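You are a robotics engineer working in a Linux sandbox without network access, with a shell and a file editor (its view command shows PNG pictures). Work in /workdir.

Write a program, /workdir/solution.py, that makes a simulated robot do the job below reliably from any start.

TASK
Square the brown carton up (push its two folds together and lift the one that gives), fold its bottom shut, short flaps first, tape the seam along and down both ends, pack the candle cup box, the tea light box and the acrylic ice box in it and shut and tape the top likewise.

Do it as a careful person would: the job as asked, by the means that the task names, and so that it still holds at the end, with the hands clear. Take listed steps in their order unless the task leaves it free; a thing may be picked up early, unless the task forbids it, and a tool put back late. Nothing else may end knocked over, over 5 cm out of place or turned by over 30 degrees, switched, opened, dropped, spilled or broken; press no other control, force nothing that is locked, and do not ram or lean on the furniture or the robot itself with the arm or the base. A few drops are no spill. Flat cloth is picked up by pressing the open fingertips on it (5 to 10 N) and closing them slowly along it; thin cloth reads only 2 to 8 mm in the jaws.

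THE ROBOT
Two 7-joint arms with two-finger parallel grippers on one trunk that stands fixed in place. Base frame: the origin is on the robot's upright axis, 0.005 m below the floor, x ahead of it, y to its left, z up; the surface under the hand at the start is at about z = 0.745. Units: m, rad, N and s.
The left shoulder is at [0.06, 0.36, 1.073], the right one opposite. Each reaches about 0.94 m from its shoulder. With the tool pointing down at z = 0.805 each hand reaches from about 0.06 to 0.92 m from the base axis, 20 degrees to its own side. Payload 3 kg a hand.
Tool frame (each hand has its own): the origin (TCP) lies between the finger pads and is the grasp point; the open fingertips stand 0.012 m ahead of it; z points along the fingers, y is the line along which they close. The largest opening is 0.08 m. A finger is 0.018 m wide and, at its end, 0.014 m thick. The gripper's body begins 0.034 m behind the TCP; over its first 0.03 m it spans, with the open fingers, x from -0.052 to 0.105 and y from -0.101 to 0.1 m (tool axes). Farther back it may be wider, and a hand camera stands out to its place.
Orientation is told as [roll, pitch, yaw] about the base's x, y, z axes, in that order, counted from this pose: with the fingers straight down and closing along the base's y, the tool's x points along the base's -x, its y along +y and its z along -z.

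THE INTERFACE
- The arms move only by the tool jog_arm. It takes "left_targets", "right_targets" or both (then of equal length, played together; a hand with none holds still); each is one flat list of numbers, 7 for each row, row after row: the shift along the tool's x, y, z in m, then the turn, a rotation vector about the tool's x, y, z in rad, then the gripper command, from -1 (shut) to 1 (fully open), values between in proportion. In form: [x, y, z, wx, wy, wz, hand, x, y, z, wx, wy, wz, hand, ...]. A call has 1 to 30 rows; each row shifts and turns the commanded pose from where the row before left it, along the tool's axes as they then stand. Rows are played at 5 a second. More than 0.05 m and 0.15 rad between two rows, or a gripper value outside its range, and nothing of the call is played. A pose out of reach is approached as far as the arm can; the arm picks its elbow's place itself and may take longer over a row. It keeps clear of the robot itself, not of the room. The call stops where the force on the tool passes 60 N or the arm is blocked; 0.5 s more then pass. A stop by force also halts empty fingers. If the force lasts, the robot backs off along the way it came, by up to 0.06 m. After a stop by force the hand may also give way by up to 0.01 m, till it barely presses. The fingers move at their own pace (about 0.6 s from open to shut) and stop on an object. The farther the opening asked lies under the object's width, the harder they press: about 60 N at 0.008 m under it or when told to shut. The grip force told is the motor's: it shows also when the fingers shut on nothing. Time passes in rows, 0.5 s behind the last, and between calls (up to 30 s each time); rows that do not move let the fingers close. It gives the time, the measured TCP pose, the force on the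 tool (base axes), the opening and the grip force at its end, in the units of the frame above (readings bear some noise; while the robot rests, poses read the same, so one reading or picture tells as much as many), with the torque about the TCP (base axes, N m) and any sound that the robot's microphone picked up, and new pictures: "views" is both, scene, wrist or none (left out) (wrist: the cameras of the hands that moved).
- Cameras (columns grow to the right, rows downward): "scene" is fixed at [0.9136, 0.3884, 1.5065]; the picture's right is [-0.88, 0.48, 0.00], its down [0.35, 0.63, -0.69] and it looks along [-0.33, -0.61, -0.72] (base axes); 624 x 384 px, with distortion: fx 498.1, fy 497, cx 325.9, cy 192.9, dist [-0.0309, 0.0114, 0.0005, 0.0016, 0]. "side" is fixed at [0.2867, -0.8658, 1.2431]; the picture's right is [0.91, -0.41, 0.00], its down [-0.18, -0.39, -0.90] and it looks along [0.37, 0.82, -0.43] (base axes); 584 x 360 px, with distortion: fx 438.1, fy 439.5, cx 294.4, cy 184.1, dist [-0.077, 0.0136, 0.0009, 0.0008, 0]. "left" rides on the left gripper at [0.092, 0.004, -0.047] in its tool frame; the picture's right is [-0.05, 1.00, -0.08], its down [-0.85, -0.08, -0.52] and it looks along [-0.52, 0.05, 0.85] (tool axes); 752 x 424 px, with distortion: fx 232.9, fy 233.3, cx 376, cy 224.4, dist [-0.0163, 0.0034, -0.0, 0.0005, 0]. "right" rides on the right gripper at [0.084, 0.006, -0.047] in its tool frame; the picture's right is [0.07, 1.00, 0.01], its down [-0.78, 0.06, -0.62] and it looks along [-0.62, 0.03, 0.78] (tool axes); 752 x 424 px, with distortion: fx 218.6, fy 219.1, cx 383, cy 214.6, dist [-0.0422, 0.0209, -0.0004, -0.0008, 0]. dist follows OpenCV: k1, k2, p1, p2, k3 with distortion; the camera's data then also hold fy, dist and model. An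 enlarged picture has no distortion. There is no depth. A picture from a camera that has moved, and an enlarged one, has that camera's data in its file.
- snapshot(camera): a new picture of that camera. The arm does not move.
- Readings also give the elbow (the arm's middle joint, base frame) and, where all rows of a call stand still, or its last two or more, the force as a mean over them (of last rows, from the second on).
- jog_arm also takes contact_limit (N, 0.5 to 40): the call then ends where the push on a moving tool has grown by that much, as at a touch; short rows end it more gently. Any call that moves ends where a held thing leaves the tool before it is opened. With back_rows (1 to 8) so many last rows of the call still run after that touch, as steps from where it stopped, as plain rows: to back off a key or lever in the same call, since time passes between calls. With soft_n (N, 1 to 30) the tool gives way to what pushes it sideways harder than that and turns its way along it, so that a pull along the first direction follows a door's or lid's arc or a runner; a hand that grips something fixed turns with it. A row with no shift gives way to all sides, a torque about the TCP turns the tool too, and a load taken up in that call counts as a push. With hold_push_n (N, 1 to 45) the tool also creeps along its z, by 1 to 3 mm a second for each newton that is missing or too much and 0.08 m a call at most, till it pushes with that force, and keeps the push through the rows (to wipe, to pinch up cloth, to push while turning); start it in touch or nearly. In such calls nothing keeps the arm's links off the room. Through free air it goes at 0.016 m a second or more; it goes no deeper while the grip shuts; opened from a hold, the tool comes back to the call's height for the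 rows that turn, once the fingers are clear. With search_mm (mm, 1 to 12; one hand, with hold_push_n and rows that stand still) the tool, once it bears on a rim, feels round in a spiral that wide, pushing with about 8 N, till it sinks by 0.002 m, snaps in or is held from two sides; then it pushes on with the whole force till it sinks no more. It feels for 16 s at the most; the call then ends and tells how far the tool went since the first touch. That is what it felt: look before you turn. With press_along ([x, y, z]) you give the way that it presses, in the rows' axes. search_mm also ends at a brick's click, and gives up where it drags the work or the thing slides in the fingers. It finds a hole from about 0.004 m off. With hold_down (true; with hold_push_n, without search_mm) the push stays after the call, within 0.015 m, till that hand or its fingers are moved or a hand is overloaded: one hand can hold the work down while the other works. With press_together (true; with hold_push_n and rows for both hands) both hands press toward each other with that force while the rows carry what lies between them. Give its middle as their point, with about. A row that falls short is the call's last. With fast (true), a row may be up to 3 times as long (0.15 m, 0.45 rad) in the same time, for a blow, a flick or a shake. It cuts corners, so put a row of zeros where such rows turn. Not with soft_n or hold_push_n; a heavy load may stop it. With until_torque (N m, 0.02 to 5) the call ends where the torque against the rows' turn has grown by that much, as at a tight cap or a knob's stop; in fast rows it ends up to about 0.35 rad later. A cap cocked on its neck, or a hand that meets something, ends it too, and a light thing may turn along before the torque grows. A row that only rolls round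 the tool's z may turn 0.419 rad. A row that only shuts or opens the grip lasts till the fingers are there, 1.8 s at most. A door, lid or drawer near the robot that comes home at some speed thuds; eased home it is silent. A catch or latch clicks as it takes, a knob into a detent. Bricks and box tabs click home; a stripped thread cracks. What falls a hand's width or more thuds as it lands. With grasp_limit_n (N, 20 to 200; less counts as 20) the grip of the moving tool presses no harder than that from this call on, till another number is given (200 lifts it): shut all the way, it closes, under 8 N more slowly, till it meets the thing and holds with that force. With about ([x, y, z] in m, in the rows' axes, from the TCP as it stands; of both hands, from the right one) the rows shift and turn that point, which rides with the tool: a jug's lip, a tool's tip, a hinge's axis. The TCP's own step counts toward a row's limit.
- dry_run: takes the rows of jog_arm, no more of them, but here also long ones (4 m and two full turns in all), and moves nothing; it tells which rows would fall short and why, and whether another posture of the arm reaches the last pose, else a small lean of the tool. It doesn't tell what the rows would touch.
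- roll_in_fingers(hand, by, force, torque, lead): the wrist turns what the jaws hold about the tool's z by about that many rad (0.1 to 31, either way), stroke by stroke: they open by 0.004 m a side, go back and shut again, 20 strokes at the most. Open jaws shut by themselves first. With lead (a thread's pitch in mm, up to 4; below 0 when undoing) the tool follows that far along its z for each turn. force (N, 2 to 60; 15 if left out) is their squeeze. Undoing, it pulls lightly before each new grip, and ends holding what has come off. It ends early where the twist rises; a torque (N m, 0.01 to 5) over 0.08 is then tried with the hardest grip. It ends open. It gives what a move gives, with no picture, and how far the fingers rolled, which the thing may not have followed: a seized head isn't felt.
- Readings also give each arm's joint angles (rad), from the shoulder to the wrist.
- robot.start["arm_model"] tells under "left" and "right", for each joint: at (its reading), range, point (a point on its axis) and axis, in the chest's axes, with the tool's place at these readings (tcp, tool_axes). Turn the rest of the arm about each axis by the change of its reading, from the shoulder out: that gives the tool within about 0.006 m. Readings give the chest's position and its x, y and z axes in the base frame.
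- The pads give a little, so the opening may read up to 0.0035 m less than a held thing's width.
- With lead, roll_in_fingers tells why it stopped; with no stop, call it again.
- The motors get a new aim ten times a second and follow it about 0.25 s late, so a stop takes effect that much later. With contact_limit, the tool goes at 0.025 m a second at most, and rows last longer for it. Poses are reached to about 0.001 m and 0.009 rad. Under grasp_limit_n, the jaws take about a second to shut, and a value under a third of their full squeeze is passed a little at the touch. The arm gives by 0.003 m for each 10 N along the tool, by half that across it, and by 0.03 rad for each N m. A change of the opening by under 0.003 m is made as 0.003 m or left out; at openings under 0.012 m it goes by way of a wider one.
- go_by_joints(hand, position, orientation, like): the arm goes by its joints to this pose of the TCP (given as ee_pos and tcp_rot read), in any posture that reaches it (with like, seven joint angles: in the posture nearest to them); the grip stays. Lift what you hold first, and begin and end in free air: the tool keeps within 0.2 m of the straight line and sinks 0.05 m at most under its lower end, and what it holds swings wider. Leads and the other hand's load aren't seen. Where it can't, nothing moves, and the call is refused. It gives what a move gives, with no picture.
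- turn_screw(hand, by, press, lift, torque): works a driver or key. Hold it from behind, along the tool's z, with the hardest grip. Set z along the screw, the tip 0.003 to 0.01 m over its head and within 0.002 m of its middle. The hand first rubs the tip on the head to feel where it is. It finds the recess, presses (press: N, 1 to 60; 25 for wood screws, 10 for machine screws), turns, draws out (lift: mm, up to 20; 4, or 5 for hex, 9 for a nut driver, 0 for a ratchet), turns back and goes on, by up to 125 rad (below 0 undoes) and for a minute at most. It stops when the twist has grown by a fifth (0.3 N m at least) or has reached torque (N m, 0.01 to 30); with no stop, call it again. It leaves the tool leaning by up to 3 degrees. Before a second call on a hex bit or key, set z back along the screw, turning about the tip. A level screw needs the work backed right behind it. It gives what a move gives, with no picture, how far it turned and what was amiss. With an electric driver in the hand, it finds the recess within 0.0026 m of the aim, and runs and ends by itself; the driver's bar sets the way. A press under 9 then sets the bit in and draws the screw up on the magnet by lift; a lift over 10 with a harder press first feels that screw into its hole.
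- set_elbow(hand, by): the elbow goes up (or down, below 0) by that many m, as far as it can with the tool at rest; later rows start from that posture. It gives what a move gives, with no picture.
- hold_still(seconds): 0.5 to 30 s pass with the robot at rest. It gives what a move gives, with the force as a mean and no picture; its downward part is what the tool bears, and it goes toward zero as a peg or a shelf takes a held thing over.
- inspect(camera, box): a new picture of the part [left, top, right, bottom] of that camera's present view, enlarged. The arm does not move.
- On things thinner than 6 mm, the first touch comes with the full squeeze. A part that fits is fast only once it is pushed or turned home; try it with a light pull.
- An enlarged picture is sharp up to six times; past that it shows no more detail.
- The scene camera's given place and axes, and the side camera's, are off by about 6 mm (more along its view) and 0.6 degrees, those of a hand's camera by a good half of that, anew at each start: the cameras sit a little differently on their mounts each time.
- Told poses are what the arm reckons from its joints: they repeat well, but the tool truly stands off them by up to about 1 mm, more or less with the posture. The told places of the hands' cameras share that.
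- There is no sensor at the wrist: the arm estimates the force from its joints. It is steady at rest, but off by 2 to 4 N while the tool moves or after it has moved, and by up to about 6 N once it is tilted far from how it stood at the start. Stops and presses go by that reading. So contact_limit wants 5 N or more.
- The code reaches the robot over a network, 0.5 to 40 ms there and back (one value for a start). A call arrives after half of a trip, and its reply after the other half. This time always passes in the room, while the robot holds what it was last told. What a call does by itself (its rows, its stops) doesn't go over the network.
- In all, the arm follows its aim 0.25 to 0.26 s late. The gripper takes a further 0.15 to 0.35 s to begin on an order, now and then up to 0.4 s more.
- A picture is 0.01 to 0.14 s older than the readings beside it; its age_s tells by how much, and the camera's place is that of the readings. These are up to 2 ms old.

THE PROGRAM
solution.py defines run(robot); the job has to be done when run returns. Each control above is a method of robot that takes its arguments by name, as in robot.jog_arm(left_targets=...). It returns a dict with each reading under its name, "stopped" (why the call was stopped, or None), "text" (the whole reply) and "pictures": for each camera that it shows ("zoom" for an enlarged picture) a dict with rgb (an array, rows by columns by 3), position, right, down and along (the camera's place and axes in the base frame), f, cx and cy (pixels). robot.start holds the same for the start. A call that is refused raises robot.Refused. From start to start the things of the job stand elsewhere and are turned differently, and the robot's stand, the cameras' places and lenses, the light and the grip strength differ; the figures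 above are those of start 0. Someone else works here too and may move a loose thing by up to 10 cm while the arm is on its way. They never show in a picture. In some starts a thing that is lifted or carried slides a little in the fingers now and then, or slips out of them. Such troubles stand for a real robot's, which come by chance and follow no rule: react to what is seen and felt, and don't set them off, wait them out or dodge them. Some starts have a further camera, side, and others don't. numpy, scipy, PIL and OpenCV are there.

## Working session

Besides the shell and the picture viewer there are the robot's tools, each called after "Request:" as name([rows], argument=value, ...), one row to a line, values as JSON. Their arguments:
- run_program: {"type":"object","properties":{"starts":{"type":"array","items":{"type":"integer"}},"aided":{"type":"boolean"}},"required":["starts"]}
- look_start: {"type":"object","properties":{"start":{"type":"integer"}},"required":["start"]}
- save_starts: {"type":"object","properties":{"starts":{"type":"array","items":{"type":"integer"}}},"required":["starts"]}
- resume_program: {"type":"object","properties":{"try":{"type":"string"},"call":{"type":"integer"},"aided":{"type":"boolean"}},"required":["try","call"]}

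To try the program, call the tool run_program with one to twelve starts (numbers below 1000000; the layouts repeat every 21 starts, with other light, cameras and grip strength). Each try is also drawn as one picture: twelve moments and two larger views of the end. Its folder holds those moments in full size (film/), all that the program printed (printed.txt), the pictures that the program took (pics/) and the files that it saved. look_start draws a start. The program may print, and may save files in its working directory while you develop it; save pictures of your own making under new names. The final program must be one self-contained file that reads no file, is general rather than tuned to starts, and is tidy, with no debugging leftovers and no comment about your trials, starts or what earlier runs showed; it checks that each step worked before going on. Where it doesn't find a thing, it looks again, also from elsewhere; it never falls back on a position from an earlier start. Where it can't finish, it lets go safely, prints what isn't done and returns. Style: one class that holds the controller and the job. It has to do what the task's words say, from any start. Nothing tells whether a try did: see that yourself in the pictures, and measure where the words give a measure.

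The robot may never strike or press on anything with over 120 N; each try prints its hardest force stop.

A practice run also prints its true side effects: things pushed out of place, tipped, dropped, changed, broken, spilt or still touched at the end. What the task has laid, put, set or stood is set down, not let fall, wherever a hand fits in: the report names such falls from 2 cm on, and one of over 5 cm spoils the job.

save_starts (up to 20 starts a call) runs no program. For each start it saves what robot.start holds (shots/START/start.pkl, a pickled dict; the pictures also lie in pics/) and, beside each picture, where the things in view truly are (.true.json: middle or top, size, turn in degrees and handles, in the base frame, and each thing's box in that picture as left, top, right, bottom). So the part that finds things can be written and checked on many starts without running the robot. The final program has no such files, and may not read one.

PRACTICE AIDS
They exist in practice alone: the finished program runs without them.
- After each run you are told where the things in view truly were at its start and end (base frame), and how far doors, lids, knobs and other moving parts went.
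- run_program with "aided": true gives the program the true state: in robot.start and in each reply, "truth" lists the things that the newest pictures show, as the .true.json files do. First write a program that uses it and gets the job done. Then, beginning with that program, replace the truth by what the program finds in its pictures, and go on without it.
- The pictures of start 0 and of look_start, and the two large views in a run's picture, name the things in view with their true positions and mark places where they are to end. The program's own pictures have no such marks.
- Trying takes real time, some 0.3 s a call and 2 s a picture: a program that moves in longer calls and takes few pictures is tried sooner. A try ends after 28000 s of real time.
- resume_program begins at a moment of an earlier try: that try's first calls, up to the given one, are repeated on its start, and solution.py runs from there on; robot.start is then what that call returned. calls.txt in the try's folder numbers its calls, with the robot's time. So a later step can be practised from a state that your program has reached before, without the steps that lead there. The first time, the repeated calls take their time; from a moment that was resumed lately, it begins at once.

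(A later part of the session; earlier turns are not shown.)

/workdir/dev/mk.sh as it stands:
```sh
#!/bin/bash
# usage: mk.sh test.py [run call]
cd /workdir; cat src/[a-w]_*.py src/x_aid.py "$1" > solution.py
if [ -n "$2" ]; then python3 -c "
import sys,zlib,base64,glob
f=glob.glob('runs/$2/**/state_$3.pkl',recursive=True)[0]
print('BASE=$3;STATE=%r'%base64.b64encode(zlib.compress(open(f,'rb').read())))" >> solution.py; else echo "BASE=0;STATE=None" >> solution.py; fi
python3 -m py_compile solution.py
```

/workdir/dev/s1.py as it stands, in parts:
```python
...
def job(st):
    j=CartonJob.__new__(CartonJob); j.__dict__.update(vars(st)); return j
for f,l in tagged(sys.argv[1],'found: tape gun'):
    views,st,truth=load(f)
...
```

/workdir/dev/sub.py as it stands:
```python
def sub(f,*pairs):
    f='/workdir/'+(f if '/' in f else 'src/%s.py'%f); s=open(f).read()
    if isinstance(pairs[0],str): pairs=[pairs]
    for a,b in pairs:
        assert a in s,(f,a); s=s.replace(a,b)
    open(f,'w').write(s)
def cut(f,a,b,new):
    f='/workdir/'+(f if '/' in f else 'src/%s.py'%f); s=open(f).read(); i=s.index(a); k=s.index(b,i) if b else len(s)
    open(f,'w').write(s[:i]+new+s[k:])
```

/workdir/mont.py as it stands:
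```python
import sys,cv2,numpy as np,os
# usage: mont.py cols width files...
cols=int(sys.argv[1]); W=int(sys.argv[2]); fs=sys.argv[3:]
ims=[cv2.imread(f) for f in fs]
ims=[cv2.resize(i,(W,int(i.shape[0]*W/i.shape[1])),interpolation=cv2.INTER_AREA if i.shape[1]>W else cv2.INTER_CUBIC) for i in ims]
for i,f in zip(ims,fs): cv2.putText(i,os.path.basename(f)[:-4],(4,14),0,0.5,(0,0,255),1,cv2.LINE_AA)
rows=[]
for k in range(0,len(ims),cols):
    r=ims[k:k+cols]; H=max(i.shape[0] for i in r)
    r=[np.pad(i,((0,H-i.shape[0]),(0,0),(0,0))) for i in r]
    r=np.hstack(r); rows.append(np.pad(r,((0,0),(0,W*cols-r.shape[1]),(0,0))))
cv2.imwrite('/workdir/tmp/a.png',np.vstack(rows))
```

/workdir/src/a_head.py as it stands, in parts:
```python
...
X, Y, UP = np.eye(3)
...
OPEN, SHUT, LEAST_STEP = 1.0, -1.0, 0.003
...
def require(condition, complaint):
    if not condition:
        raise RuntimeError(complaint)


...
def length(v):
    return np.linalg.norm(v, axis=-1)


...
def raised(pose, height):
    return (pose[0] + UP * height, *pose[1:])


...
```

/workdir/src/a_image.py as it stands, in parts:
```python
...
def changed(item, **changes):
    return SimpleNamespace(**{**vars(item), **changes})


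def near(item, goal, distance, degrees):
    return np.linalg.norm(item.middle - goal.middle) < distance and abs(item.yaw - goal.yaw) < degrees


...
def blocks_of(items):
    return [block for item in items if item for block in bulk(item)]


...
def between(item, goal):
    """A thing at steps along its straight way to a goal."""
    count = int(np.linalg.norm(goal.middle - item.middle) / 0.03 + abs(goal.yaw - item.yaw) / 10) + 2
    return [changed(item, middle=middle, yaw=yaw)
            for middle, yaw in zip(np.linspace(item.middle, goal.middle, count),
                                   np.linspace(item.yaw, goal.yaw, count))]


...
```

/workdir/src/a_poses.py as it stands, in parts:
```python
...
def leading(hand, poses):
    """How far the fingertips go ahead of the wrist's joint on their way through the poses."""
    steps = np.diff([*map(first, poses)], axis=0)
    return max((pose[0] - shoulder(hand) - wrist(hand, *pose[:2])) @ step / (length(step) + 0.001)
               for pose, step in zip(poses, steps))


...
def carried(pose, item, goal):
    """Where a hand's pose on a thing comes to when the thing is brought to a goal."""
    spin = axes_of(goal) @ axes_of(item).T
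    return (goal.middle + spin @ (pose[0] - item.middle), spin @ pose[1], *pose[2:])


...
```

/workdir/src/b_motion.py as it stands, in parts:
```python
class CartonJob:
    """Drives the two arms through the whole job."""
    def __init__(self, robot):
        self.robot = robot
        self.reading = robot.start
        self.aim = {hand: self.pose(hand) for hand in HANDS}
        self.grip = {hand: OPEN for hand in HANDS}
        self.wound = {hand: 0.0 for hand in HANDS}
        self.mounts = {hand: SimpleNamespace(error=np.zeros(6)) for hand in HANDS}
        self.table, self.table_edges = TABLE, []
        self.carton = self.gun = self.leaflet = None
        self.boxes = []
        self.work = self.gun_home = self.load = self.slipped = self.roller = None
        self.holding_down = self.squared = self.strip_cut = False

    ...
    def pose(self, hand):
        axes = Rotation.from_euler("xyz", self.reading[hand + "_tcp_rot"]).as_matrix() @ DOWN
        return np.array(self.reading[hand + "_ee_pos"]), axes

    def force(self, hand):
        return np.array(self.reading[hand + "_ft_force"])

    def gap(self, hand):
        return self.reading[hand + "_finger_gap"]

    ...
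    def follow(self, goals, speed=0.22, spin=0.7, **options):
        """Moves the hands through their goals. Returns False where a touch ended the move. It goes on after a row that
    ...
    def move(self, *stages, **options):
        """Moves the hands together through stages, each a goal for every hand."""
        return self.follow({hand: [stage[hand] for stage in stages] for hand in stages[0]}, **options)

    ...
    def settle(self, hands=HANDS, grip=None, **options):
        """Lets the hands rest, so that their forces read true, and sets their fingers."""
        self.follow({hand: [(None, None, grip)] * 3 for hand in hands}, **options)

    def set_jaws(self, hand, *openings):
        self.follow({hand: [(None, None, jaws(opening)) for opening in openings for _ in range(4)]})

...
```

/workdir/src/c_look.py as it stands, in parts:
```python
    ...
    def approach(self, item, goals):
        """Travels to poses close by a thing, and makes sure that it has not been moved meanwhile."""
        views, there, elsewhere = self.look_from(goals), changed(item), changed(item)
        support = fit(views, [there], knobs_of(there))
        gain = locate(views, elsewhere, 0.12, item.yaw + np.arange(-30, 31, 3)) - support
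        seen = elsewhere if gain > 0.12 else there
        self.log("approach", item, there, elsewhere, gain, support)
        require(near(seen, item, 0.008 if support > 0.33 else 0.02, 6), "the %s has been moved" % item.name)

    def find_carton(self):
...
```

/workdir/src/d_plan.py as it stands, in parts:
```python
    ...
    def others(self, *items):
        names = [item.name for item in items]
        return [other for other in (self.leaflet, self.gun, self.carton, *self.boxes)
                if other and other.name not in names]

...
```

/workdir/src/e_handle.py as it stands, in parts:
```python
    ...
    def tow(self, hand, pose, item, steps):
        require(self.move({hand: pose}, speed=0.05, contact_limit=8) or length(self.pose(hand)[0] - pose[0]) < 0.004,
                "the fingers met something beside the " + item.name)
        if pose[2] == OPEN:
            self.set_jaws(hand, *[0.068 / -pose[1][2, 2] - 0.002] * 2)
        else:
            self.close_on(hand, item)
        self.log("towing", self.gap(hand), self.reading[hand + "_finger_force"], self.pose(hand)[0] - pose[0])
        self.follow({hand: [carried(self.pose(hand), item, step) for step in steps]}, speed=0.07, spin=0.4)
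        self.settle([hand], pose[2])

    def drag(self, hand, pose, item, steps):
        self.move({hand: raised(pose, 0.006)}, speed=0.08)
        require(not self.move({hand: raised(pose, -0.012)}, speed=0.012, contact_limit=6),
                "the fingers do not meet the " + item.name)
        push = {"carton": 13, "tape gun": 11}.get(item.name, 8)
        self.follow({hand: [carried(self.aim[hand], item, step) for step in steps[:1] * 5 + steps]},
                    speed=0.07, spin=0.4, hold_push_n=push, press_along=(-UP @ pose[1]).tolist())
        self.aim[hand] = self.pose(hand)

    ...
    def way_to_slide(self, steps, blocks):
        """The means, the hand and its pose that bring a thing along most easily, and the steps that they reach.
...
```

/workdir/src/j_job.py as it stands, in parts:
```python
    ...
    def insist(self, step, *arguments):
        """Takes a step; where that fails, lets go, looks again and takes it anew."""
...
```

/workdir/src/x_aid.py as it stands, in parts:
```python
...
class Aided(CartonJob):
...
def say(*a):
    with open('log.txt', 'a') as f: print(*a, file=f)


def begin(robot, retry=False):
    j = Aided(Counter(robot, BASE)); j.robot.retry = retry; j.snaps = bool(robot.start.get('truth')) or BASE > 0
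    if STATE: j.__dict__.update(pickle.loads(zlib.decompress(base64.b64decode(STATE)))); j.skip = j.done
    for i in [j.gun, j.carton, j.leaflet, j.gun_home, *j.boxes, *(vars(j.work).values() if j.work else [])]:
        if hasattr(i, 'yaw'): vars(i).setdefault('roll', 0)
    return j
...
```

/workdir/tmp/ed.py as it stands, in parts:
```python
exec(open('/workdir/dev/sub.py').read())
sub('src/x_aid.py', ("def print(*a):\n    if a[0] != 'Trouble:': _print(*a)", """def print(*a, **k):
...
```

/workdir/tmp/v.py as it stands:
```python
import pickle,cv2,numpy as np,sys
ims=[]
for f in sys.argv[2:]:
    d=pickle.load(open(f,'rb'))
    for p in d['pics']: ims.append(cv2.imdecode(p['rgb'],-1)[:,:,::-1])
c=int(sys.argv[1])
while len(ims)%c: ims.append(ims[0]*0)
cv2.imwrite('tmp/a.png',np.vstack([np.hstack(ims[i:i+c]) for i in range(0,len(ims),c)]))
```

```bash
cd /workdir && ls runs/139_start197/pics/*.png | tail -26 | xargs -n1 basename | tr '\n' ' '; P=/workdir/runs/139_start194/pics; Q=/workdir/runs/139_start197/pics; python3 mont.py 4 480 $P/556_right.png $P/558_right.png $P/571_right.png $P/573_right.png $P/580_right.png $P/582_right.png $Q/637_right.png $Q/639_right.png $Q/652_right.png $Q/654_right.png $Q/662_right.png $Q/666_right.png $Q/673_right.png $Q/677_right.png $Q/684_right.png $Q/686_right.png; grep -H -A2 towing runs/13[0-8]*/log.txt | cut -c1-170 | grep -v found | grep -v '^--'
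```

```text
552_right.png 559_left.png 561_left.png 607_right.png 615_left.png 615_right.png 618_left.png 620_left.png 623_right.png 625_right.png 634_left.png 634_right.png 637_right.png 639_right.png 649_left.png 649_right.png 652_right.png 654_right.png 662_right.png 664_right.png 666_right.png 673_right.png 675_right.png 677_right.png 684_right.png 686_right.png runs/131_start150/log.txt:36 towing: 0.0516 2.9 [ 0.0006 -0.0003 -0.0001] L[ 0.4 -1.3 -0.3] R[ 0.7  2.1 -2. ] | 
runs/131_start150/log.txt-38 slid: 0.0016 L[ 0.2 -0.5  0.3] R[-0.3  2.  -1.8] | 
runs/131_start154/log.txt:552 towing: 0.0749 15.5 [0.0006 0.0009 0.0029] L[ 1.7 -0.4 -1.5] R[0.1 3.4 4.3] | 
runs/131_start154/log.txt-554 slid: 0.0299 L[ 2.5 -0.5 -3. ] R[-0.3  0.7 -0.7] | 
runs/131_start154/log.txt:563 towing: 0.0745 14.5 [ 0.0006 -0.0001  0.0035] L[ 0.4  0.1 -1.5] R[0.1 1.  5.1] | 
runs/131_start154/log.txt-565 slid: 0.0098 L[ 1.7 -1.6 -2.6] R[ 1.   1.7 -2.2] | 
runs/131_start155/log.txt:513 towing: 0.0744 27.8 [0.0002 0.0002 0.0015] L[-1.8 -1.1 -2.1] R[1.1 1.5 2.5] | 
runs/131_start155/log.txt-515 slid: 0.0262 L[-2.1 -1.2 -1.5] R[ 0.2 -0.6 -2.5] | 
runs/131_start157/log.txt:515 towing: 0.0221 64.5 [-0.0001  0.0002  0.0001] L[ 1.4  0.1 -1.6] R[-0.6 -0.3  0.5] | 
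runs/131_start157/log.txt-517 slid: 0.0106 L[ 1.6 -0.5 -1.2] R[-0.2 -0.4 -1.1] | 
runs/131_start159/log.txt:78 towing: 0.0711 15.6 [0.0006 0.     0.0018] L[-0.8 -0.7 -0.5] R[0.1 1.8 3.5] | 
runs/131_start159/log.txt-80 slid: 0.0128 L[-0.6 -1.1 -1.3] R[-0.9  0.4  1.4] | 
runs/131_start159/log.txt:547 towing: 0.0711 15.2 [-0.0001 -0.0004  0.0017] L[ 0.8 -0.9 -1. ] R[-2.   2.8  4.4] | 
runs/131_start159/log.txt-549 slid: 0.0123 L[ 0.7  0.  -0.8] R[0.4 1.3 0.2] | 
runs/131_start162/log.txt:77 towing: 0.0221 26.1 [-0.0002  0.0008 -0.0003] L[ 0.4  0.1 -1.9] R[ 0.2 -1.6  1.2] | 
runs/131_start162/log.txt-79 slid: 0.0326 L[ 0.7  1.5 -1. ] R[ 3.  -0.8  0.7] | 
runs/136_start167/log.txt:109 towing: 0.0221 64.6 [-0.0007  0.0003  0.0008] L[-0.1 -1.1  0.7] R[0.3 0.3 2.6] | 
runs/136_start167/log.txt-111 slid: 0.0048 L[-1.3 -0.7  0.7] R[ 1.4  0.3 -1.3] | 
runs/136_start167/log.txt:539 towing: 0.0221 64.6 [0.0002 0.0003 0.0008] L[-0.7 -0.3 -0.5] R[ 1.  -1.7 -0.4] | 
runs/136_start167/log.txt-541 slid: 0.0544 L[ 0.2 -1.7  0.8] R[1.4 0.2 0.2] | 
runs/136_start170/log.txt:95 towing: 0.022 52.4 [-0.0001  0.0008  0.0006] L[ 0.1  1.2 -0.9] R[1.6 0.9 0.2] | 
runs/136_start170/log.txt-97 slid: 0.0477 L[ 0.7  1.  -1.1] R[ 0.   1.5 -0.7] | 
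runs/136_start170/log.txt:547 towing: 0.022 52.1 [-0.0007 -0.0005 -0.0001] L[1.  0.9 0.7] R[-0.7  1.4 -0.3] | 
runs/136_start170/log.txt-549 slid: 0.0475 L[ 0.3 -0.4 -0.6] R[ 0.   0.8 -1.5] | 
runs/136_start171/log.txt:37 towing: 0.0518 1.9 [-0.0004  0.0003  0.0005] L[-1.1  0.1 -3.8] R[ 0.4 -3.3  3.3] | 
runs/136_start171/log.txt-39 slid: 0.0002 L[-0.3  0.1 -3.4] R[ 1.7 -1.9 -0.5] | 
runs/136_start172/log.txt:95 towing: 0.0219 35.3 [-0.0001 -0.0008  0.0001] L[ 0.8  0.4 -0.4] R[ 1.7  0.1 -0.6] | 
runs/136_start172/log.txt-97 slid: 0.02 L[ 0.3  0.5 -0.1] R[2.3 0.3 0. ] | 
runs/136_start172/log.txt:591 towing: 0.0219 34.7 [0.0005 0.0002 0.0006] L[-1.   0.3  0.6] R[1.5 3.2 0.1] | 
runs/136_start172/log.txt-593 slid: 0.018 L[-0.9 -0.5  0.6] R[0.3 1.4 0.6] | 
runs/136_start173/log.txt:94 towing: 0.0703 23.1 [0.0007 0.0001 0.0021] L[1.1 0.1 0.1] R[-1.5 -0.5  4.3] | 
runs/136_start173/log.txt-96 slid: 0.0208 L[0.8 0.1 0.6] R[ 0.3 -0.9  0.7] | 
runs/136_start173/log.txt:509 towing: 0.0702 19.0 [0.0008 0.0007 0.0024] L[ 0.6 -2.1  1.9] R[0.2 1.6 3.5] | 
runs/136_start173/log.txt-511 slid: 0.0216 L[ 0.4 -2.6  1.6] R[-2.3  1.   0.1] | 
runs/136_start174/log.txt:110 towing: 0.0749 18.5 [ 0.0007 -0.0002  0.0013] L[-1.6 -0.6  0.1] R[-1.1 -0.8  0.1] | 
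runs/136_start174/log.txt-112 slid: 0.0319 L[-1.8 -0.6  0.2] R[-0.6 -0.7  0.3] | 
runs/136_start174/log.txt:529 towing: 0.0749 18.0 [0.0002 0.     0.0014] L[-0.8  0.2  0.6] R[-2.5 -0.8  1.1] | 
runs/136_start174/log.txt-531 slid: 0.0342 L[-0.8  0.2  0.7] R[-2.9 -0.7  1.8] | 
runs/136_start175/log.txt:204 towing: 0.0708 9.5 [ 0.0004 -0.      0.0021] L[1.2 1.2 1.2] R[0.  1.8 5. ] | 
runs/136_start175/log.txt-206 slid: 0.0671 L[1.3 1.4 1.2] R[2.1 1.4 0.4] | 
runs/136_start175/log.txt:598 towing: 0.0748 8.6 [0.0002 0.0002 0.0024] L[-0.7  0.5  0.3] R[-2.1  2.3  5.7] | 
runs/136_start175/log.txt-600 slid: 0.0273 L[-0.4  0.5  0.1] R[-2.3  4.   0.5] | 
runs/136_start175/log.txt:609 towing: 0.0748 9.6 [-0.0005 -0.0001  0.0021] L[-0.5  0.7  1.6] R[1.5 1.6 2.9] | 
runs/136_start175/log.txt-611 slid: 0.0096 L[-0.5  0.8  1.4] R[-3.7  2.1 -0.7] | 
runs/136_start176/log.txt:527 towing: 0.0736 12.6 [0.0004 0.0002 0.002 ] L[0.9 1.9 1. ] R[-0.9  0.4  7.4] | 
runs/136_start176/log.txt-529 slid: 0.0232 L[1.2 1.  0.2] R[-0.4 -1.1  2.2] | 
runs/138_start177/log.txt:519 towing: 0.0739 15.9 [0.0002 0.0007 0.002 ] L[-1.3  1.1 -0.2] R[ 3.3 -0.1  3.3] | 
runs/138_start177/log.txt-521 slid: 0.0198 L[-1.3  0.9  0.1] R[ 2.5  1.8 -0.5] | 
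runs/138_start178/log.txt:541 towing: 0.0219 46.7 [-0.0003  0.0004 -0.0005] L[-1.  -0.6  0.3] R[ 1.9  0.1 -0.1] | 
runs/138_start178/log.txt-543 slid: 0.0135 L[-1.6  0.3 -0.5] R[2.  0.1 1.7] | 
runs/138_start180/log.txt:78 towing: 0.0708 8.9 [0.0003 0.0005 0.0016] L[-0.8  1.   0.6] R[-1.4  1.5  2.3] | 
runs/138_start180/log.txt-80 slid: 0.012 L[-0.6  1.1  0.9] R[-0.6 -0.6  0.6] | 
runs/138_start180/log.txt:519 towing: 0.0708 9.0 [0.0002 0.0006 0.0016] L[-0.4  1.8 -0.1] R[-1.9  0.4  8. ] | 
runs/138_start180/log.txt-  [520] ['stopped in row 10 (right hand): the force on the tool passed its limit at 60 N (the readings are from after the stop); the commanded p
runs/138_start180/log.txt-522 slid: 0.013 L[0.3 1.7 0.1] R[ 2.   0.  -0.4] | 
runs/138_start183/log.txt:78 towing: 0.0219 21.3 [0.0006 0.0009 0.0003] L[ 0.2  0.1 -1.4] R[-1.1 -0.5  1.4] | 
runs/138_start183/log.txt-80 slid: 0.0322 L[ 0.6  0.2 -1.5] R[-0.9 -0.9  0.1] | 
runs/138_start183/log.txt:542 towing: 0.0219 20.4 [-0.0003  0.0007  0.0004] L[-0.5  0.4 -1.5] R[-2.2  0.2  1.1] | 
runs/138_start183/log.txt-544 slid: 0.0318 L[-0.7  0.8 -0.2] R[-2.8 -1.1  0.4] | 
```

View /workdir/tmp/a.png

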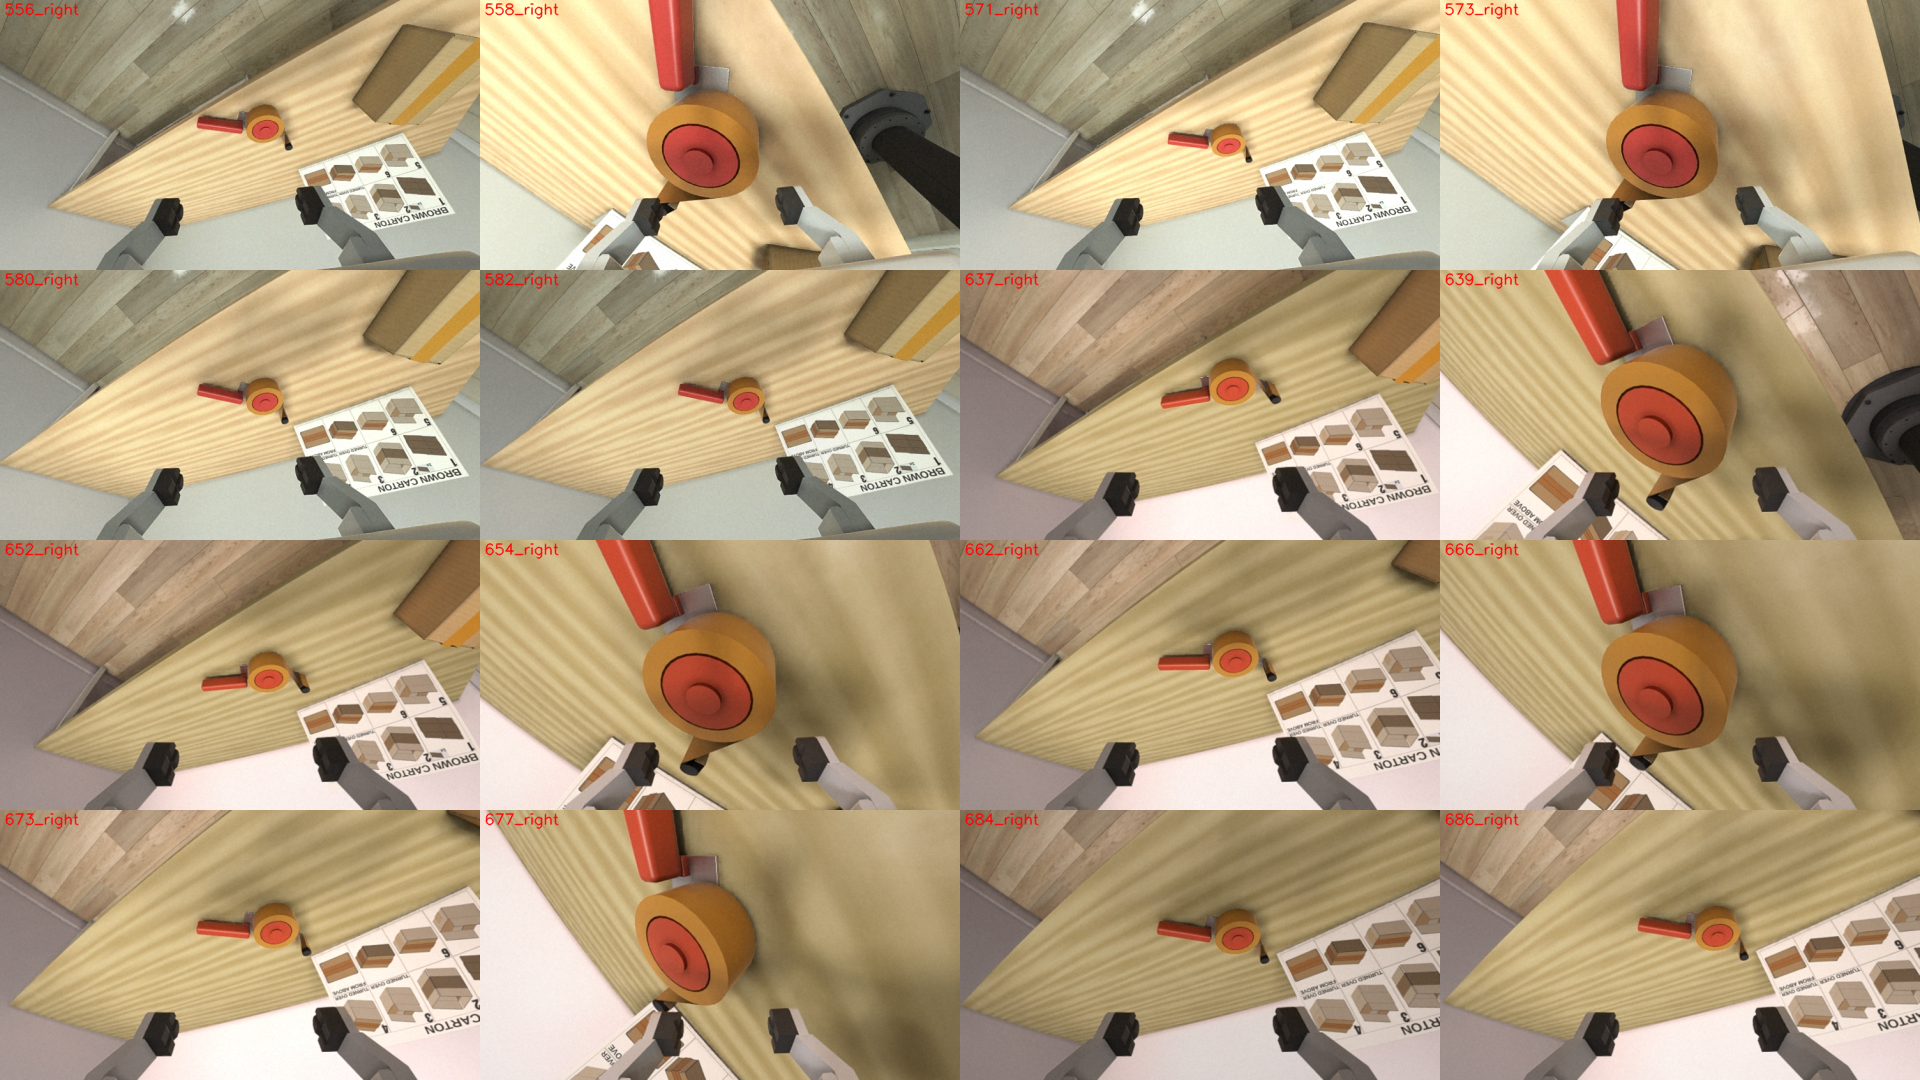

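```bash
cd /workdir && cp -r src old/src_ctx23a && cat > tmp/e.py <<'E'
exec(open('dev/sub.py').read())
sub('c_look', '''        """Travels to poses close by a thing, and makes sure that it has not been moved meanwhile."""
''', '''        """Travels to poses close by a thing, and makes sure that it has not been moved meanwhile: it has to show where
        it was found, or where the last close look showed it."""
''')
sub('c_look', '''        require(near(seen, item, 0.008 if support > 0.33 else 0.02, 6), "the %s has been moved" % item.name)
''', '''        before, self.close_look = self.close_look or item, seen
        require(near(seen, item, 0.008 if support > 0.33 else 0.02, 6) or near(seen, before, 0.005, 3),
                "the %s has been moved" % item.name)
''')
sub('b_motion', 'self.slipped = self.roller = None', 'self.slipped = self.roller = self.close_look = None')
sub('x_aid', "    return j\n", "    vars(j).setdefault('close_look', None)\n    return j\n")
E
python3 tmp/e.py && cat > dev/t_tow.py <<'E'

def tow(s, hand, pose, item, steps):
    if pose[2] != OPEN: return CartonJob.tow(s, hand, pose, item, steps)
    require(s.move({hand: pose}, speed=0.05, contact_limit=8) or length(s.pose(hand)[0] - pose[0]) < 0.004, "met")
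    s.set_jaws(hand, *[0.068 / -pose[1][2, 2] - 0.002] * 2)
    out = leading(hand, [carried(pose, item, step) for step in steps])
    v = s.variant
    say('TOW', v, 'lead %.3f' % out, 'len %.3f' % length(steps[-1].middle - item.middle), 'turn %.0f' % (steps[-1].yaw - item.yaw), s.gap(hand), s.reading[hand + "_finger_force"], s.pose(hand)[0] - pose[0], s.force(hand))
    start = raised(s.pose(hand), v[0])
    ok = s.follow({hand: [carried(start, item, step) for step in steps]}, speed=0.07, spin=0.4, **v[1])
    say('   end', ok, s.gap(hand), s.reading[hand + "_finger_force"], s.force(hand))
    s.settle([hand], pose[2])
Aided.tow = tow
def slide(s, item, goal):
    steps = s.way_to_slide(between(item, goal), blocks_of(s.others(item)))[3]
    want = changed(steps[-1])
    CartonJob.slide(s, item, goal)
    say('   RESULT', item.name, np.round((item.middle - want.middle) * 1000), round(item.yaw - want.yaw))
Aided.slide = slide
VARIANTS = [(0, {}), (0.003, {}), (0, {'contact_limit': 25})]
def run(robot):
    s = begin(robot, True); s.snaps = False; s.variant = (0, {})
    try:
        s.until = 4; s.run(); s.until = 99
        for v in VARIANTS:
            s.variant = v
            s.insist(s.put_gun_back); s.insist(s.fetch_gun)
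    except Exception as e: say('CRASH', traceback.format_exc())
E
dev/mk.sh dev/t_tow.py
```

```text
(no output)
```

Request:
run_program(starts=[194,197])

```text
start 194: the program ran to its end; ended at 556 s after 197 calls; force stops 2, the hardest at 60 N; side effects: none; picture: runs/140_start194/film.png
truly, at the start (base frame, m): brown carton middle [0.639, -0.043, 0.751], turned -63.0 degrees; candle cup box middle [0.43, 0.059, 0.77], turned -71.0 degrees; brown carton inside top [0.599, -0.064, 0.82], turned -63.0 degrees; tea light box middle [0.501, 0.238, 0.768], turned 143.0 degrees; acrylic ice box middle [0.615, 0.154, 0.769], turned 2.0 degrees; brown carton back bottom flap middle [0.625, -0.202, 0.76], turned to 0.0 degrees (shut 90.0, open 0.0); brown carton right bottom flap middle [0.641, -0.225, 0.754], turned to -0.0 degrees (shut 90.0, open 0.0); brown carton back wall middle [0.701, -0.163, 0.76], turned to 178.0 degrees (shut 90.0, open 0.0); brown carton right wall middle [0.714, -0.188, 0.754], turned to 2.0 degrees (shut 90.0, open 0.0); brown carton front bottom flap middle [0.563, -0.082, 0.751], turned to 0.0 degrees (shut 90.0, open 0.0); brown carton left bottom flap middle [0.554, -0.056, 0.758], turned to 0.0 degrees (shut 90.0, open 0.0); brown carton back top flap middle [0.776, -0.124, 0.76], turned to 0.0 degrees (shut 90.0, open 0.0); brown carton right top flap middle [0.786, -0.15, 0.754], turned to -0.0 degrees (shut 90.0, open 0.0); brown carton left wall middle [0.626, -0.019, 0.758], turned to 2.0 degrees (shut 90.0, open 0.0); red tape gun middle [0.9, -0.262, 0.778], turned 88.0 degrees; brown carton front top flap middle [0.714, -0.004, 0.751], turned to 0.0 degrees (shut 90.0, open 0.0)
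truly, at the end (base frame, m): brown carton middle [0.604, 0.007, 0.751], turned -71.0 degrees; candle cup box middle [0.67, 0.345, 0.77], turned -41.0 degrees; brown carton inside top [0.562, -0.008, 0.82], turned -71.0 degrees; tea light box middle [0.35, 0.117, 0.768], turned -157.0 degrees; acrylic ice box middle [0.795, 0.094, 0.769], turned 32.0 degrees; brown carton back bottom flap middle [0.563, -0.13, 0.824], turned to 0.0 degrees (shut 90.0, open 0.0); brown carton back wall middle [0.643, -0.102, 0.824], turned to 149.1 degrees (shut 90.0, open 0.0); brown carton right bottom flap middle [0.579, -0.165, 0.786], turned to -0.0 degrees (shut 90.0, open 0.0); brown carton left bottom flap middle [0.515, 0.016, 0.79], turned to 0.0 degrees (shut 90.0, open 0.0); brown carton left wall middle [0.592, 0.043, 0.79], turned to 30.9 degrees (shut 90.0, open 0.0); brown carton right wall middle [0.656, -0.138, 0.786], turned to 30.9 degrees (shut 90.0, open 0.0); brown carton front bottom flap middle [0.524, -0.021, 0.751], turned to 0.1 degrees (shut 90.0, open 0.0); brown carton left top flap middle [0.668, 0.07, 0.79], turned to 0.0 degrees (shut 90.0, open 0.0); brown carton back top flap middle [0.723, -0.074, 0.824], turned to 0.0 degrees (shut 90.0, open 0.0); brown carton right top flap middle [0.732, -0.111, 0.786], turned to -0.0 degrees (shut 90.0, open 0.0); brown carton front top flap middle [0.684, 0.035, 0.751], turned to 0.0 degrees (shut 90.0, open 0.0)
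truly, parts that move: brown carton back bottom flap turns from 90 (shut) to 0 (open) degrees: 0 at the start, 0 to 0 on the way, 0 at the end; brown carton right bottom flap turns from 90 (shut) to 0 (open) degrees: -0 at the start, -0 to -0 on the way, -0 at the end; brown carton back wall turns from 90 (shut) to 0 (open) degrees: 178 at the start, 93.5 to 178 on the way, 149.1 at the end; brown carton right wall turns from 90 (shut) to 0 (open) degrees: 2 at the start, 2 to 86.5 on the way, 30.9 at the end; brown carton front bottom flap turns from 90 (shut) to 0 (open) degrees: 0 at the start, 0 to 0.1 on the way, 0.1 at the end; brown carton left bottom flap turns from 90 (shut) to 0 (open) degrees: 0 at the start, 0 to 0 on the way, 0 at the end; brown carton back top flap turns from 90 (shut) to 0 (open) degrees: 0 at the start, 0 to 0 on the way, 0 at the end; brown carton right top flap turns from 90 (shut) to 0 (open) degrees: -0 at the start, -0 to -0 on the way, -0 at the end
Stopped (until). Not done: squaring the carton up, and all that follows it.

start 197: the program ran to its end; ended at 920 s after 331 calls; force stops 0; side effects: none; picture: runs/140_start197/film.png
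truly, at the start (base frame, m): brown carton middle [0.636, -0.215, 0.737], turned -44.0 degrees; candle cup box middle [0.482, -0.029, 0.756], turned -85.0 degrees; brown carton inside top [0.605, -0.247, 0.806], turned -44.0 degrees; tea light box middle [0.668, 0.029, 0.754], turned 157.0 degrees; acrylic ice box middle [0.658, 0.188, 0.755], turned -68.0 degrees; brown carton left bottom flap middle [0.56, -0.254, 0.743], turned to 0.0 degrees (shut 90.0, open 0.0); brown carton front bottom flap middle [0.577, -0.276, 0.737], turned to 0.0 degrees (shut 90.0, open 0.0); brown carton left wall middle [0.616, -0.196, 0.743], turned to 2.0 degrees (shut 90.0, open 0.0); brown carton back bottom flap middle [0.674, -0.37, 0.745], turned to 0.0 degrees (shut 90.0, open 0.0); brown carton right bottom flap middle [0.697, -0.386, 0.739], turned to -0.0 degrees (shut 90.0, open 0.0); brown carton back wall middle [0.733, -0.308, 0.745], turned to 178.0 degrees (shut 90.0, open 0.0); brown carton left top flap middle [0.673, -0.137, 0.743], turned to 0.0 degrees (shut 90.0, open 0.0); brown carton right wall middle [0.754, -0.328, 0.739], turned to 2.0 degrees (shut 90.0, open 0.0); brown carton front top flap middle [0.695, -0.154, 0.737], turned to 0.0 degrees (shut 90.0, open 0.0); brown carton back top flap middle [0.792, -0.247, 0.745], turned to 0.0 degrees (shut 90.0, open 0.0); brown carton right top flap middle [0.81, -0.269, 0.739], turned to -0.0 degrees (shut 90.0, open 0.0)
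truly, at the end (base frame, m): brown carton middle [0.564, -0.004, 0.737], turned -63.0 degrees; candle cup box middle [0.754, 0.348, 0.756], turned -175.0 degrees; brown carton inside top [0.524, -0.024, 0.806], turned -63.0 degrees; tea light box middle [0.788, -0.075, 0.754], turned 127.0 degrees; acrylic ice box middle [0.658, 0.188, 0.755], turned -68.0 degrees; brown carton back bottom flap middle [0.542, -0.149, 0.804], turned to 0.0 degrees (shut 90.0, open 0.0); brown carton back wall middle [0.618, -0.11, 0.804], turned to 152.0 degrees (shut 90.0, open 0.0); brown carton right bottom flap middle [0.562, -0.179, 0.768], turned to -0.0 degrees (shut 90.0, open 0.0); brown carton left bottom flap middle [0.475, -0.008, 0.772], turned to 0.0 degrees (shut 90.0, open 0.0); brown carton left wall middle [0.547, 0.029, 0.772], turned to 28.0 degrees (shut 90.0, open 0.0); brown carton front bottom flap middle [0.488, -0.042, 0.737], turned to 0.1 degrees (shut 90.0, open 0.0); brown carton left top flap middle [0.62, 0.065, 0.772], turned to 0.0 degrees (shut 90.0, open 0.0); brown carton right wall middle [0.634, -0.143, 0.769], turned to 28.0 degrees (shut 90.0, open 0.0); brown carton back top flap middle [0.694, -0.072, 0.804], turned to 0.0 degrees (shut 90.0, open 0.0); brown carton front top flap middle [0.64, 0.035, 0.737], turned to 0.0 degrees (shut 90.0, open 0.0); brown carton right top flap middle [0.706, -0.106, 0.768], turned to 0.0 degrees (shut 90.0, open 0.0)
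truly, parts that move: brown carton left bottom flap turns from 90 (shut) to 0 (open) degrees: 0 at the start, 0 to 0 on the way, 0 at the end; brown carton front bottom flap turns from 90 (shut) to 0 (open) degrees: 0 at the start, 0 to 0.1 on the way, 0.1 at the end; brown carton left wall turns from 90 (shut) to 0 (open) degrees: 2 at the start, 2 to 87.8 on the way, 28 at the end; brown carton back bottom flap turns from 90 (shut) to 0 (open) degrees: 0 at the start, 0 to 0 on the way, 0 at the end; brown carton right bottom flap turns from 90 (shut) to 0 (open) degrees: -0 at the start, -0 to -0 on the way, -0 at the end; brown carton back wall turns from 90 (shut) to 0 (open) degrees: 178 at the start, 92.2 to 178 on the way, 152 at the end; brown carton left top flap turns from 90 (shut) to 0 (open) degrees: 0 at the start, 0 to 0 on the way, 0 at the end; brown carton right wall turns from 90 (shut) to 0 (open) degrees: 2 at the start, 2 to 87.8 on the way, 28 at the end
Stopped (until). Not done: squaring the carton up, and all that follows it.
```

```bash
cd /workdir; for s in 194 197; do echo == $s; grep -E 'TOW|   end|RESULT tape|\[[0-9]+\] |==|TROUBLE|CRASH' runs/140_start$s/log.txt | cut -c1-170; done
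```

```text
== 194
  [11] ['stopped in row 14 (left hand']
== 13 step 1 survey t=50
== 62 step 2 make_room_to_open t=165
  [69] ['stopped in row 5 (right hand']
== 86 step 3 open_up t=233
TOW (0, {}) lead -0.124 len 0.134 turn 0 0.0707 6.9 [0.0004 0.0002 0.0021] [-3.5 -1.2  5. ]
   end True 0.0703 6.2 [1.6 2.4 1.4]
   RESULT tape gun [9. 2. 0.] 1
== 101 step 4 fetch_gun t=283
TOW (0, {}) lead 0.123 len 0.126 turn -1 0.0707 7.4 [-0.0001 -0.0006  0.0018] [-3.3  0.4  6. ]
  [109] ['stopped in row 6 (right hand): the force on the tool passed its limit at 60 N (the readings are from after the stop); the commanded pose is now the measured one
  [110] ['stopped in row 6 (right hand): the force on the tool passed its limit at 60 N (the readings are from after the stop); the commanded pose is now the measured one
TROUBLE require:86 < follow:979 < tow:2264 < slide:1437 < slide:2271 < bring:1548 < put_gun_back:1675 stopped in row 6 (right hand): the force on the tool passed its limi
  [121] ['stopped in row 6 (right hand']
TOW (0, {}) lead 0.114 len 0.034 turn 1 0.0707 8.0 [-0.0008  0.0002  0.0025] [-2.1  0.1  3.9]
   end True 0.0707 7.8 [-3.4 -1.3  1.3]
   RESULT tape gun [ 4. -1.  0.] 0
== 129 step 5 put_gun_back t=370
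TOW (0, {}) lead -0.126 len 0.143 turn 0 0.071 7.0 [ 0.0003 -0.0005  0.002 ] [-2.3  0.3  5.6]
   end True 0.0707 7.0 [1.3 2.7 1.1]
   RESULT tape gun [6. 1. 0.] 0
== 142 step 6 fetch_gun t=402
TOW (0.003, {}) lead 0.124 len 0.135 turn 0 0.0707 6.5 [-0.0002  0.0003  0.0022] [-2.8  0.7  5.8]
   end True 0.0707 6.7 [-0.7 -0.1 -2.4]
   RESULT tape gun [ 4. -1.  0.] 0
== 156 step 7 put_gun_back t=445
TOW (0.003, {}) lead -0.126 len 0.143 turn 0 0.071 7.2 [-0.0003  0.0003  0.0021] [-2.1  0.6  5.6]
  [163] ['stopped in row 13 (right hand): the held thing left the tool; the commanded pose is now the measured one']
   end True 0.0681 0.1 [ 0.8  0.9 -0.1]
   RESULT tape gun [60. 31.  0.] 7
== 170 step 8 fetch_gun t=477
TOW (0, {'contact_limit': 25}) lead 0.124 len 0.072 turn -7 0.0699 4.2 [-0.0004  0.0004  0.0024] [-3.2  0.2  6.3]
   end True 0.0696 4.5 [-2.6  0.4  0.8]
   RESULT tape gun [ 5. -4.  0.] 1
== 184 step 9 put_gun_back t=521
  [189] ['stopped in row 5 (right hand']
TOW (0, {'contact_limit': 25}) lead -0.125 len 0.143 turn 0 0.0707 7.8 [-0.0001  0.0008  0.0024] [0.3 2.4 4. ]
   end True 0.0703 6.2 [ 0.4  2.3 -0.2]
   RESULT tape gun [6. 1. 0.] 0
== 197 step 10 fetch_gun t=556
== 197
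  [11] ['stopped in row 14 (right han']
== 13 step 1 survey t=52
== 49 step 2 make_room_to_open t=149
  [56] ['stopped in row 5 (right hand']
== 73 step 3 open_up t=223
  [80] ['stopped in row 5 (right hand']
   RESULT tape gun [219.  43.   0.] 3
  [88] ['stopped in row 6 (right hand']
   RESULT tape gun [224.  49.   0.] 10
  [96] ['stopped in row 6 (right hand']
   RESULT tape gun [219.  69.   0.] 7
  [106] ['stopped in row 5 (right hand']
   RESULT tape gun [205.  69.   0.] 9
  [114] ['stopped in row 6 (right hand']
   RESULT tape gun [137.  86.   0.] 24
TOW (0, {}) lead -0.126 len 0.139 turn 0 0.0707 7.5 [-0.0003  0.0004  0.0019] [-1.4 -0.2  2.9]
   end True 0.0693 3.9 [4.3 2.6 4.6]
   RESULT tape gun [15. 11.  0.] 3
TROUBLE clear_away:1574 < fetch_gun:1606 the tape gun stays in the way
== 134 step 4 fetch_gun t=404
TOW (0, {}) lead 0.150 len 0.146 turn -39 0.0745 7.1 [-0.0004 -0.0005  0.0024] [-1.8  0.5  3.3]
   end True 0.0738 4.9 [-0.5  1.2  0.5]
   RESULT tape gun [ 0. -6.  0.] 1
TOW (0, {}) lead 0.154 len 0.016 turn -5 0.0749 10.5 [-0.0004  0.0006  0.0023] [-1.8  3.2  1.5]
   end True 0.0745 9.5 [-2.5  1.2  1.1]
   RESULT tape gun [ 1. -1.  0.] -1
  [163] ['stopped in row 6 (right hand']
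   RESULT tape gun [-0.  0.  0.] 1
== 169 step 5 put_gun_back t=495
  [175] ['stopped in row 5 (right hand']
   RESULT tape gun [73. 62.  0.] 35
TOW (0, {}) lead -0.128 len 0.073 turn 0 0.07 5.8 [-0.001   0.001   0.0024] [-4.2  2.   5. ]
   end True 0.0689 2.8 [4.6 1.7 5.2]
   RESULT tape gun [18. 16.  0.] 5
== 190 step 6 fetch_gun t=548
TOW (0.003, {}) lead 0.153 len 0.136 turn -30 0.0749 10.6 [-0.0015  0.0005  0.0023] [-4.   1.6  5. ]
  [198] ['stopped in row 17 (right hand): the held thing left the tool; the commanded pose is now the measured one']
   end True 0.0714 0.0 [-0.7  0.3  2.8]
   RESULT tape gun [ 1. -4.  0.] -2
TOW (0.003, {}) lead 0.155 len 0.017 turn -3 0.0745 6.8 [0.0005 0.0003 0.0024] [-0.8  2.1  3.5]
  [210] ['stopped in row 3 (right hand): the held thing left the tool; the commanded pose is now the measured one']
   end True 0.0717 27.0 [0.1 1.3 1.3]
   RESULT tape gun [ 1. -2.  0.] -3
  [221] ['stopped in row 5 (right hand']
   RESULT tape gun [-10.  -8.   0.] -9
== 227 step 7 put_gun_back t=640
  [233] ['stopped in row 5 (right hand']
   RESULT tape gun [213.  22.   0.] 4
  [241] ['stopped in row 5 (right hand']
   RESULT tape gun [201.  34.   0.] 8
  [249] ['stopped in row 5 (right hand']
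   RESULT tape gun [151.  61.   0.] 25
TOW (0.003, {}) lead -0.129 len 0.165 turn 0 0.0703 6.8 [-0.0001  0.0003  0.0018] [-2.1  1.6  3.9]
  [258] ['stopped in row 13 (right hand): the held thing left the tool; the commanded pose is now the measured one']
   end True 0.0686 1.3 [2.3 2.3 1.2]
   RESULT tape gun [30. 53.  0.] 28
== 265 step 8 fetch_gun t=741
TOW (0, {'contact_limit': 25}) lead 0.127 len 0.126 turn -36 0.07 6.0 [-0.0001  0.0006  0.0019] [-1.   0.4  3.2]
   end True 0.0696 5.7 [-2.3  0.1  0.3]
   RESULT tape gun [8. 0. 0.] 4
TOW (0, {'contact_limit': 25}) lead 0.154 len 0.028 turn -10 0.0752 9.4 [-0.0002  0.      0.0019] [-1.1  2.8  2.3]
   end True 0.0749 8.0 [-2.9 -0.4  3. ]
   RESULT tape gun [ 3. -0.  0.] 1
  [294] ['stopped in row 6 (right hand']
   RESULT tape gun [0. 0. 0.] 0
== 300 step 9 put_gun_back t=834
  [306] ['stopped in row 6 (right hand']
   RESULT tape gun [208.  56.   0.] 6
  [314] ['stopped in row 4 (right hand']
   RESULT tape gun [151.  78.   0.] 28
  [321] ['stopped in row 5 (right hand']
TOW (0, {'contact_limit': 25}) lead -0.128 len 0.168 turn 0 0.07 5.5 [-0.0003  0.0006  0.0016] [0.8 2.3 2.4]
   end True 0.0693 3.8 [7.3 2.4 6.4]
   RESULT tape gun [23. 31.  0.] 16
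== 331 step 10 fetch_gun t=920
```

```bash
cd /workdir && for f in runs/1[23]?_start{8,29,50,71,113,134,155,176}/log.txt runs/140_start197/log.txt; do [ -f $f ] || continue; echo "== $f"; awk '/step 3 open_up/,/step 4 fetch/' $f | grep -E 'found: tape|slid|towing|TOW' | cut -c1-110; done; ls runs/140_start197/state_*; python3 tmp/v.py 3 runs/140_start197/look_{76,78,84,86,92,94,102,104,110,112,118}.pkl 2>&1 | tail -1; ls runs/140_start197/look_* | sed 's/.*look_//' | sort -n | tr '\n' ' '
```

```text
== runs/131_start155/log.txt
75 found: tape gun at [ 1.019 -0.36   0.764] 84.7 support 0.86
80 slid: 0.0103 L[-1.1 -1.6  0.1] R[3.5 0.5 8.9] | 
83 found: tape gun at [ 0.808 -0.399  0.764] 86.4 support 0.87
== runs/136_start176/log.txt
93 found: tape gun at [ 1.018 -0.361  0.764] 84.3 support 0.87
98 slid: 0.0105 L[-1.1  0.9 -0.8] R[ 4.3  0.6 10. ] | 
101 found: tape gun at [ 0.823 -0.402  0.764] 91.2 support 0.87
== runs/140_start197/log.txt
76 found: tape gun at [ 1.02  -0.361  0.763] 84.6 support 0.84
81 slid: 0.0091 L[-2.4  0.   1.7] R[13.7  5.5 12. ] | 
84 found: tape gun at [ 1.019 -0.358  0.763] 87.8 support 0.88
89 slid: 0.0077 L[-1.9  0.4 -0.1] R[14.1  5.6 13.7] | 
92 found: tape gun at [ 1.014 -0.349  0.763] 97.8 support 0.88 twist right 0.78
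97 slid: 0.0142 L[-1.   0.9  1.3] R[11.3  5.5 11.7] | 
100 found: tape gun at [ 1.012 -0.34   0.763] 105.2 support 0.82 twist right 1.22
107 slid: 0.0236 L[ 0.5 -0.4  0.8] R[11.4  7.4 10.4] | 
110 found: tape gun at [ 0.997 -0.332  0.763] 114.6 support 0.82
115 slid: 0.0479 L[-2.8  0.5  2.7] R[10.1  5.8  9.2] | 
118 found: tape gun at [ 0.924 -0.306  0.763] 138.4 support 0.85 twist right 1.08
TOW (0, {}) lead -0.126 len 0.139 turn 0 0.0707 7.5 [-0.0003  0.0004  0.0019] [-1.4 -0.2  2.9]
126 slid: 0.0548 L[ 0.3 -1.3  1.8] R[ 0.7  1.1 -0.9] | 
129 found: tape gun at [ 0.809 -0.346  0.763] 141.1 support 0.84
runs/140_start197/state_13.pkl
runs/140_start197/state_134.pkl
runs/140_start197/state_169.pkl
runs/140_start197/state_190.pkl
runs/140_start197/state_227.pkl
runs/140_start197/state_265.pkl
runs/140_start197/state_300.pkl
runs/140_start197/state_331.pkl
runs/140_start197/state_49.pkl
runs/140_start197/state_73.pkl
FileNotFoundError: [Errno 2] No such file or directory: 'runs/140_start197/look_102.pkl'
15.pkl 19.pkl 25.pkl 32.pkl 38.pkl 44.pkl 51.pkl 54.pkl 60.pkl 62.pkl 73.pkl 76.pkl 78.pkl 84.pkl 86.pkl 92.pkl 94.pkl 100.pkl 104.pkl 110.pkl 112.pkl 118.pkl 122.pkl 129.pkl 134.pkl 137.pkl 139.pkl 146.pkl 148.pkl 150.pkl 157.pkl 159.pkl 161.pkl 167.pkl 169.pkl 171.pkl 173.pkl 179.pkl 181.pkl 188.pkl 190.pkl 193.pkl 195.pkl 203.pkl 205.pkl 207.pkl 215.pkl 217.pkl 219.pkl 225.pkl 227.pkl 229.pkl 231.pkl 237.pkl 239.pkl 245.pkl 247.pkl 253.pkl 255.pkl 263.pkl 265.pkl 268.pkl 270.pkl 277.pkl 279.pkl 281.pkl 288.pkl 290.pkl 292.pkl 298.pkl 300.pkl 302.pkl 304.pkl 310.pkl 312.pkl 318.pkl 320.pkl 327.pkl 331.pkl 
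```

```bash
cd /workdir && cat > tmp/e.py <<'E'
exec(open('dev/sub.py').read())
sub('e_handle', '''        self.follow({hand: [carried(self.pose(hand), item, step) for step in steps]}, speed=0.07, spin=0.4)
''', '''        self.follow({hand: [carried(self.pose(hand), item, step) for step in steps]},
                    speed=0.07, spin=0.4, contact_limit=25)
''')
sub('e_handle', '''        push = {"carton": 13, "tape gun": 11}.get(item.name, 8)
        self.follow({hand: [carried(self.aim[hand], item, step) for step in steps[:1] * 5 + steps]},
                    speed=0.07, spin=0.4, hold_push_n=push, press_along=(-UP @ pose[1]).tolist())
''', '''        poses = [carried(self.aim[hand], item, step) for step in steps[:1] * 5 + steps]
        push = {"carton": 13, "tape gun": 11 if leading(hand, poses) > 0.02 else 22}.get(item.name, 8)
        self.follow({hand: poses}, speed=0.07, spin=0.4, hold_push_n=push, press_along=(-UP @ pose[1]).tolist())
''')
E
python3 tmp/e.py && cat > dev/t_drag.py <<'E'

def slide(s, item, goal):
    way = s.way_to_slide(between(item, goal), blocks_of(s.others(item))); steps = way[3]
    want = changed(steps[-1])
    CartonJob.slide(s, item, goal)
    say('   RESULT', way[0].__name__, item.name, np.round((item.middle - want.middle) * 1000), round(item.yaw - want.yaw))
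Aided.slide = slide
def run(robot):
    s = begin(robot, False); s.snaps = False; s.skip = 0
    try:
        s.insist(s.fetch_gun)
    except Exception as e: say('CRASH', traceback.format_exc())
E
dev/mk.sh dev/t_drag.py 140_start197 73
```

```text
(no output)
```

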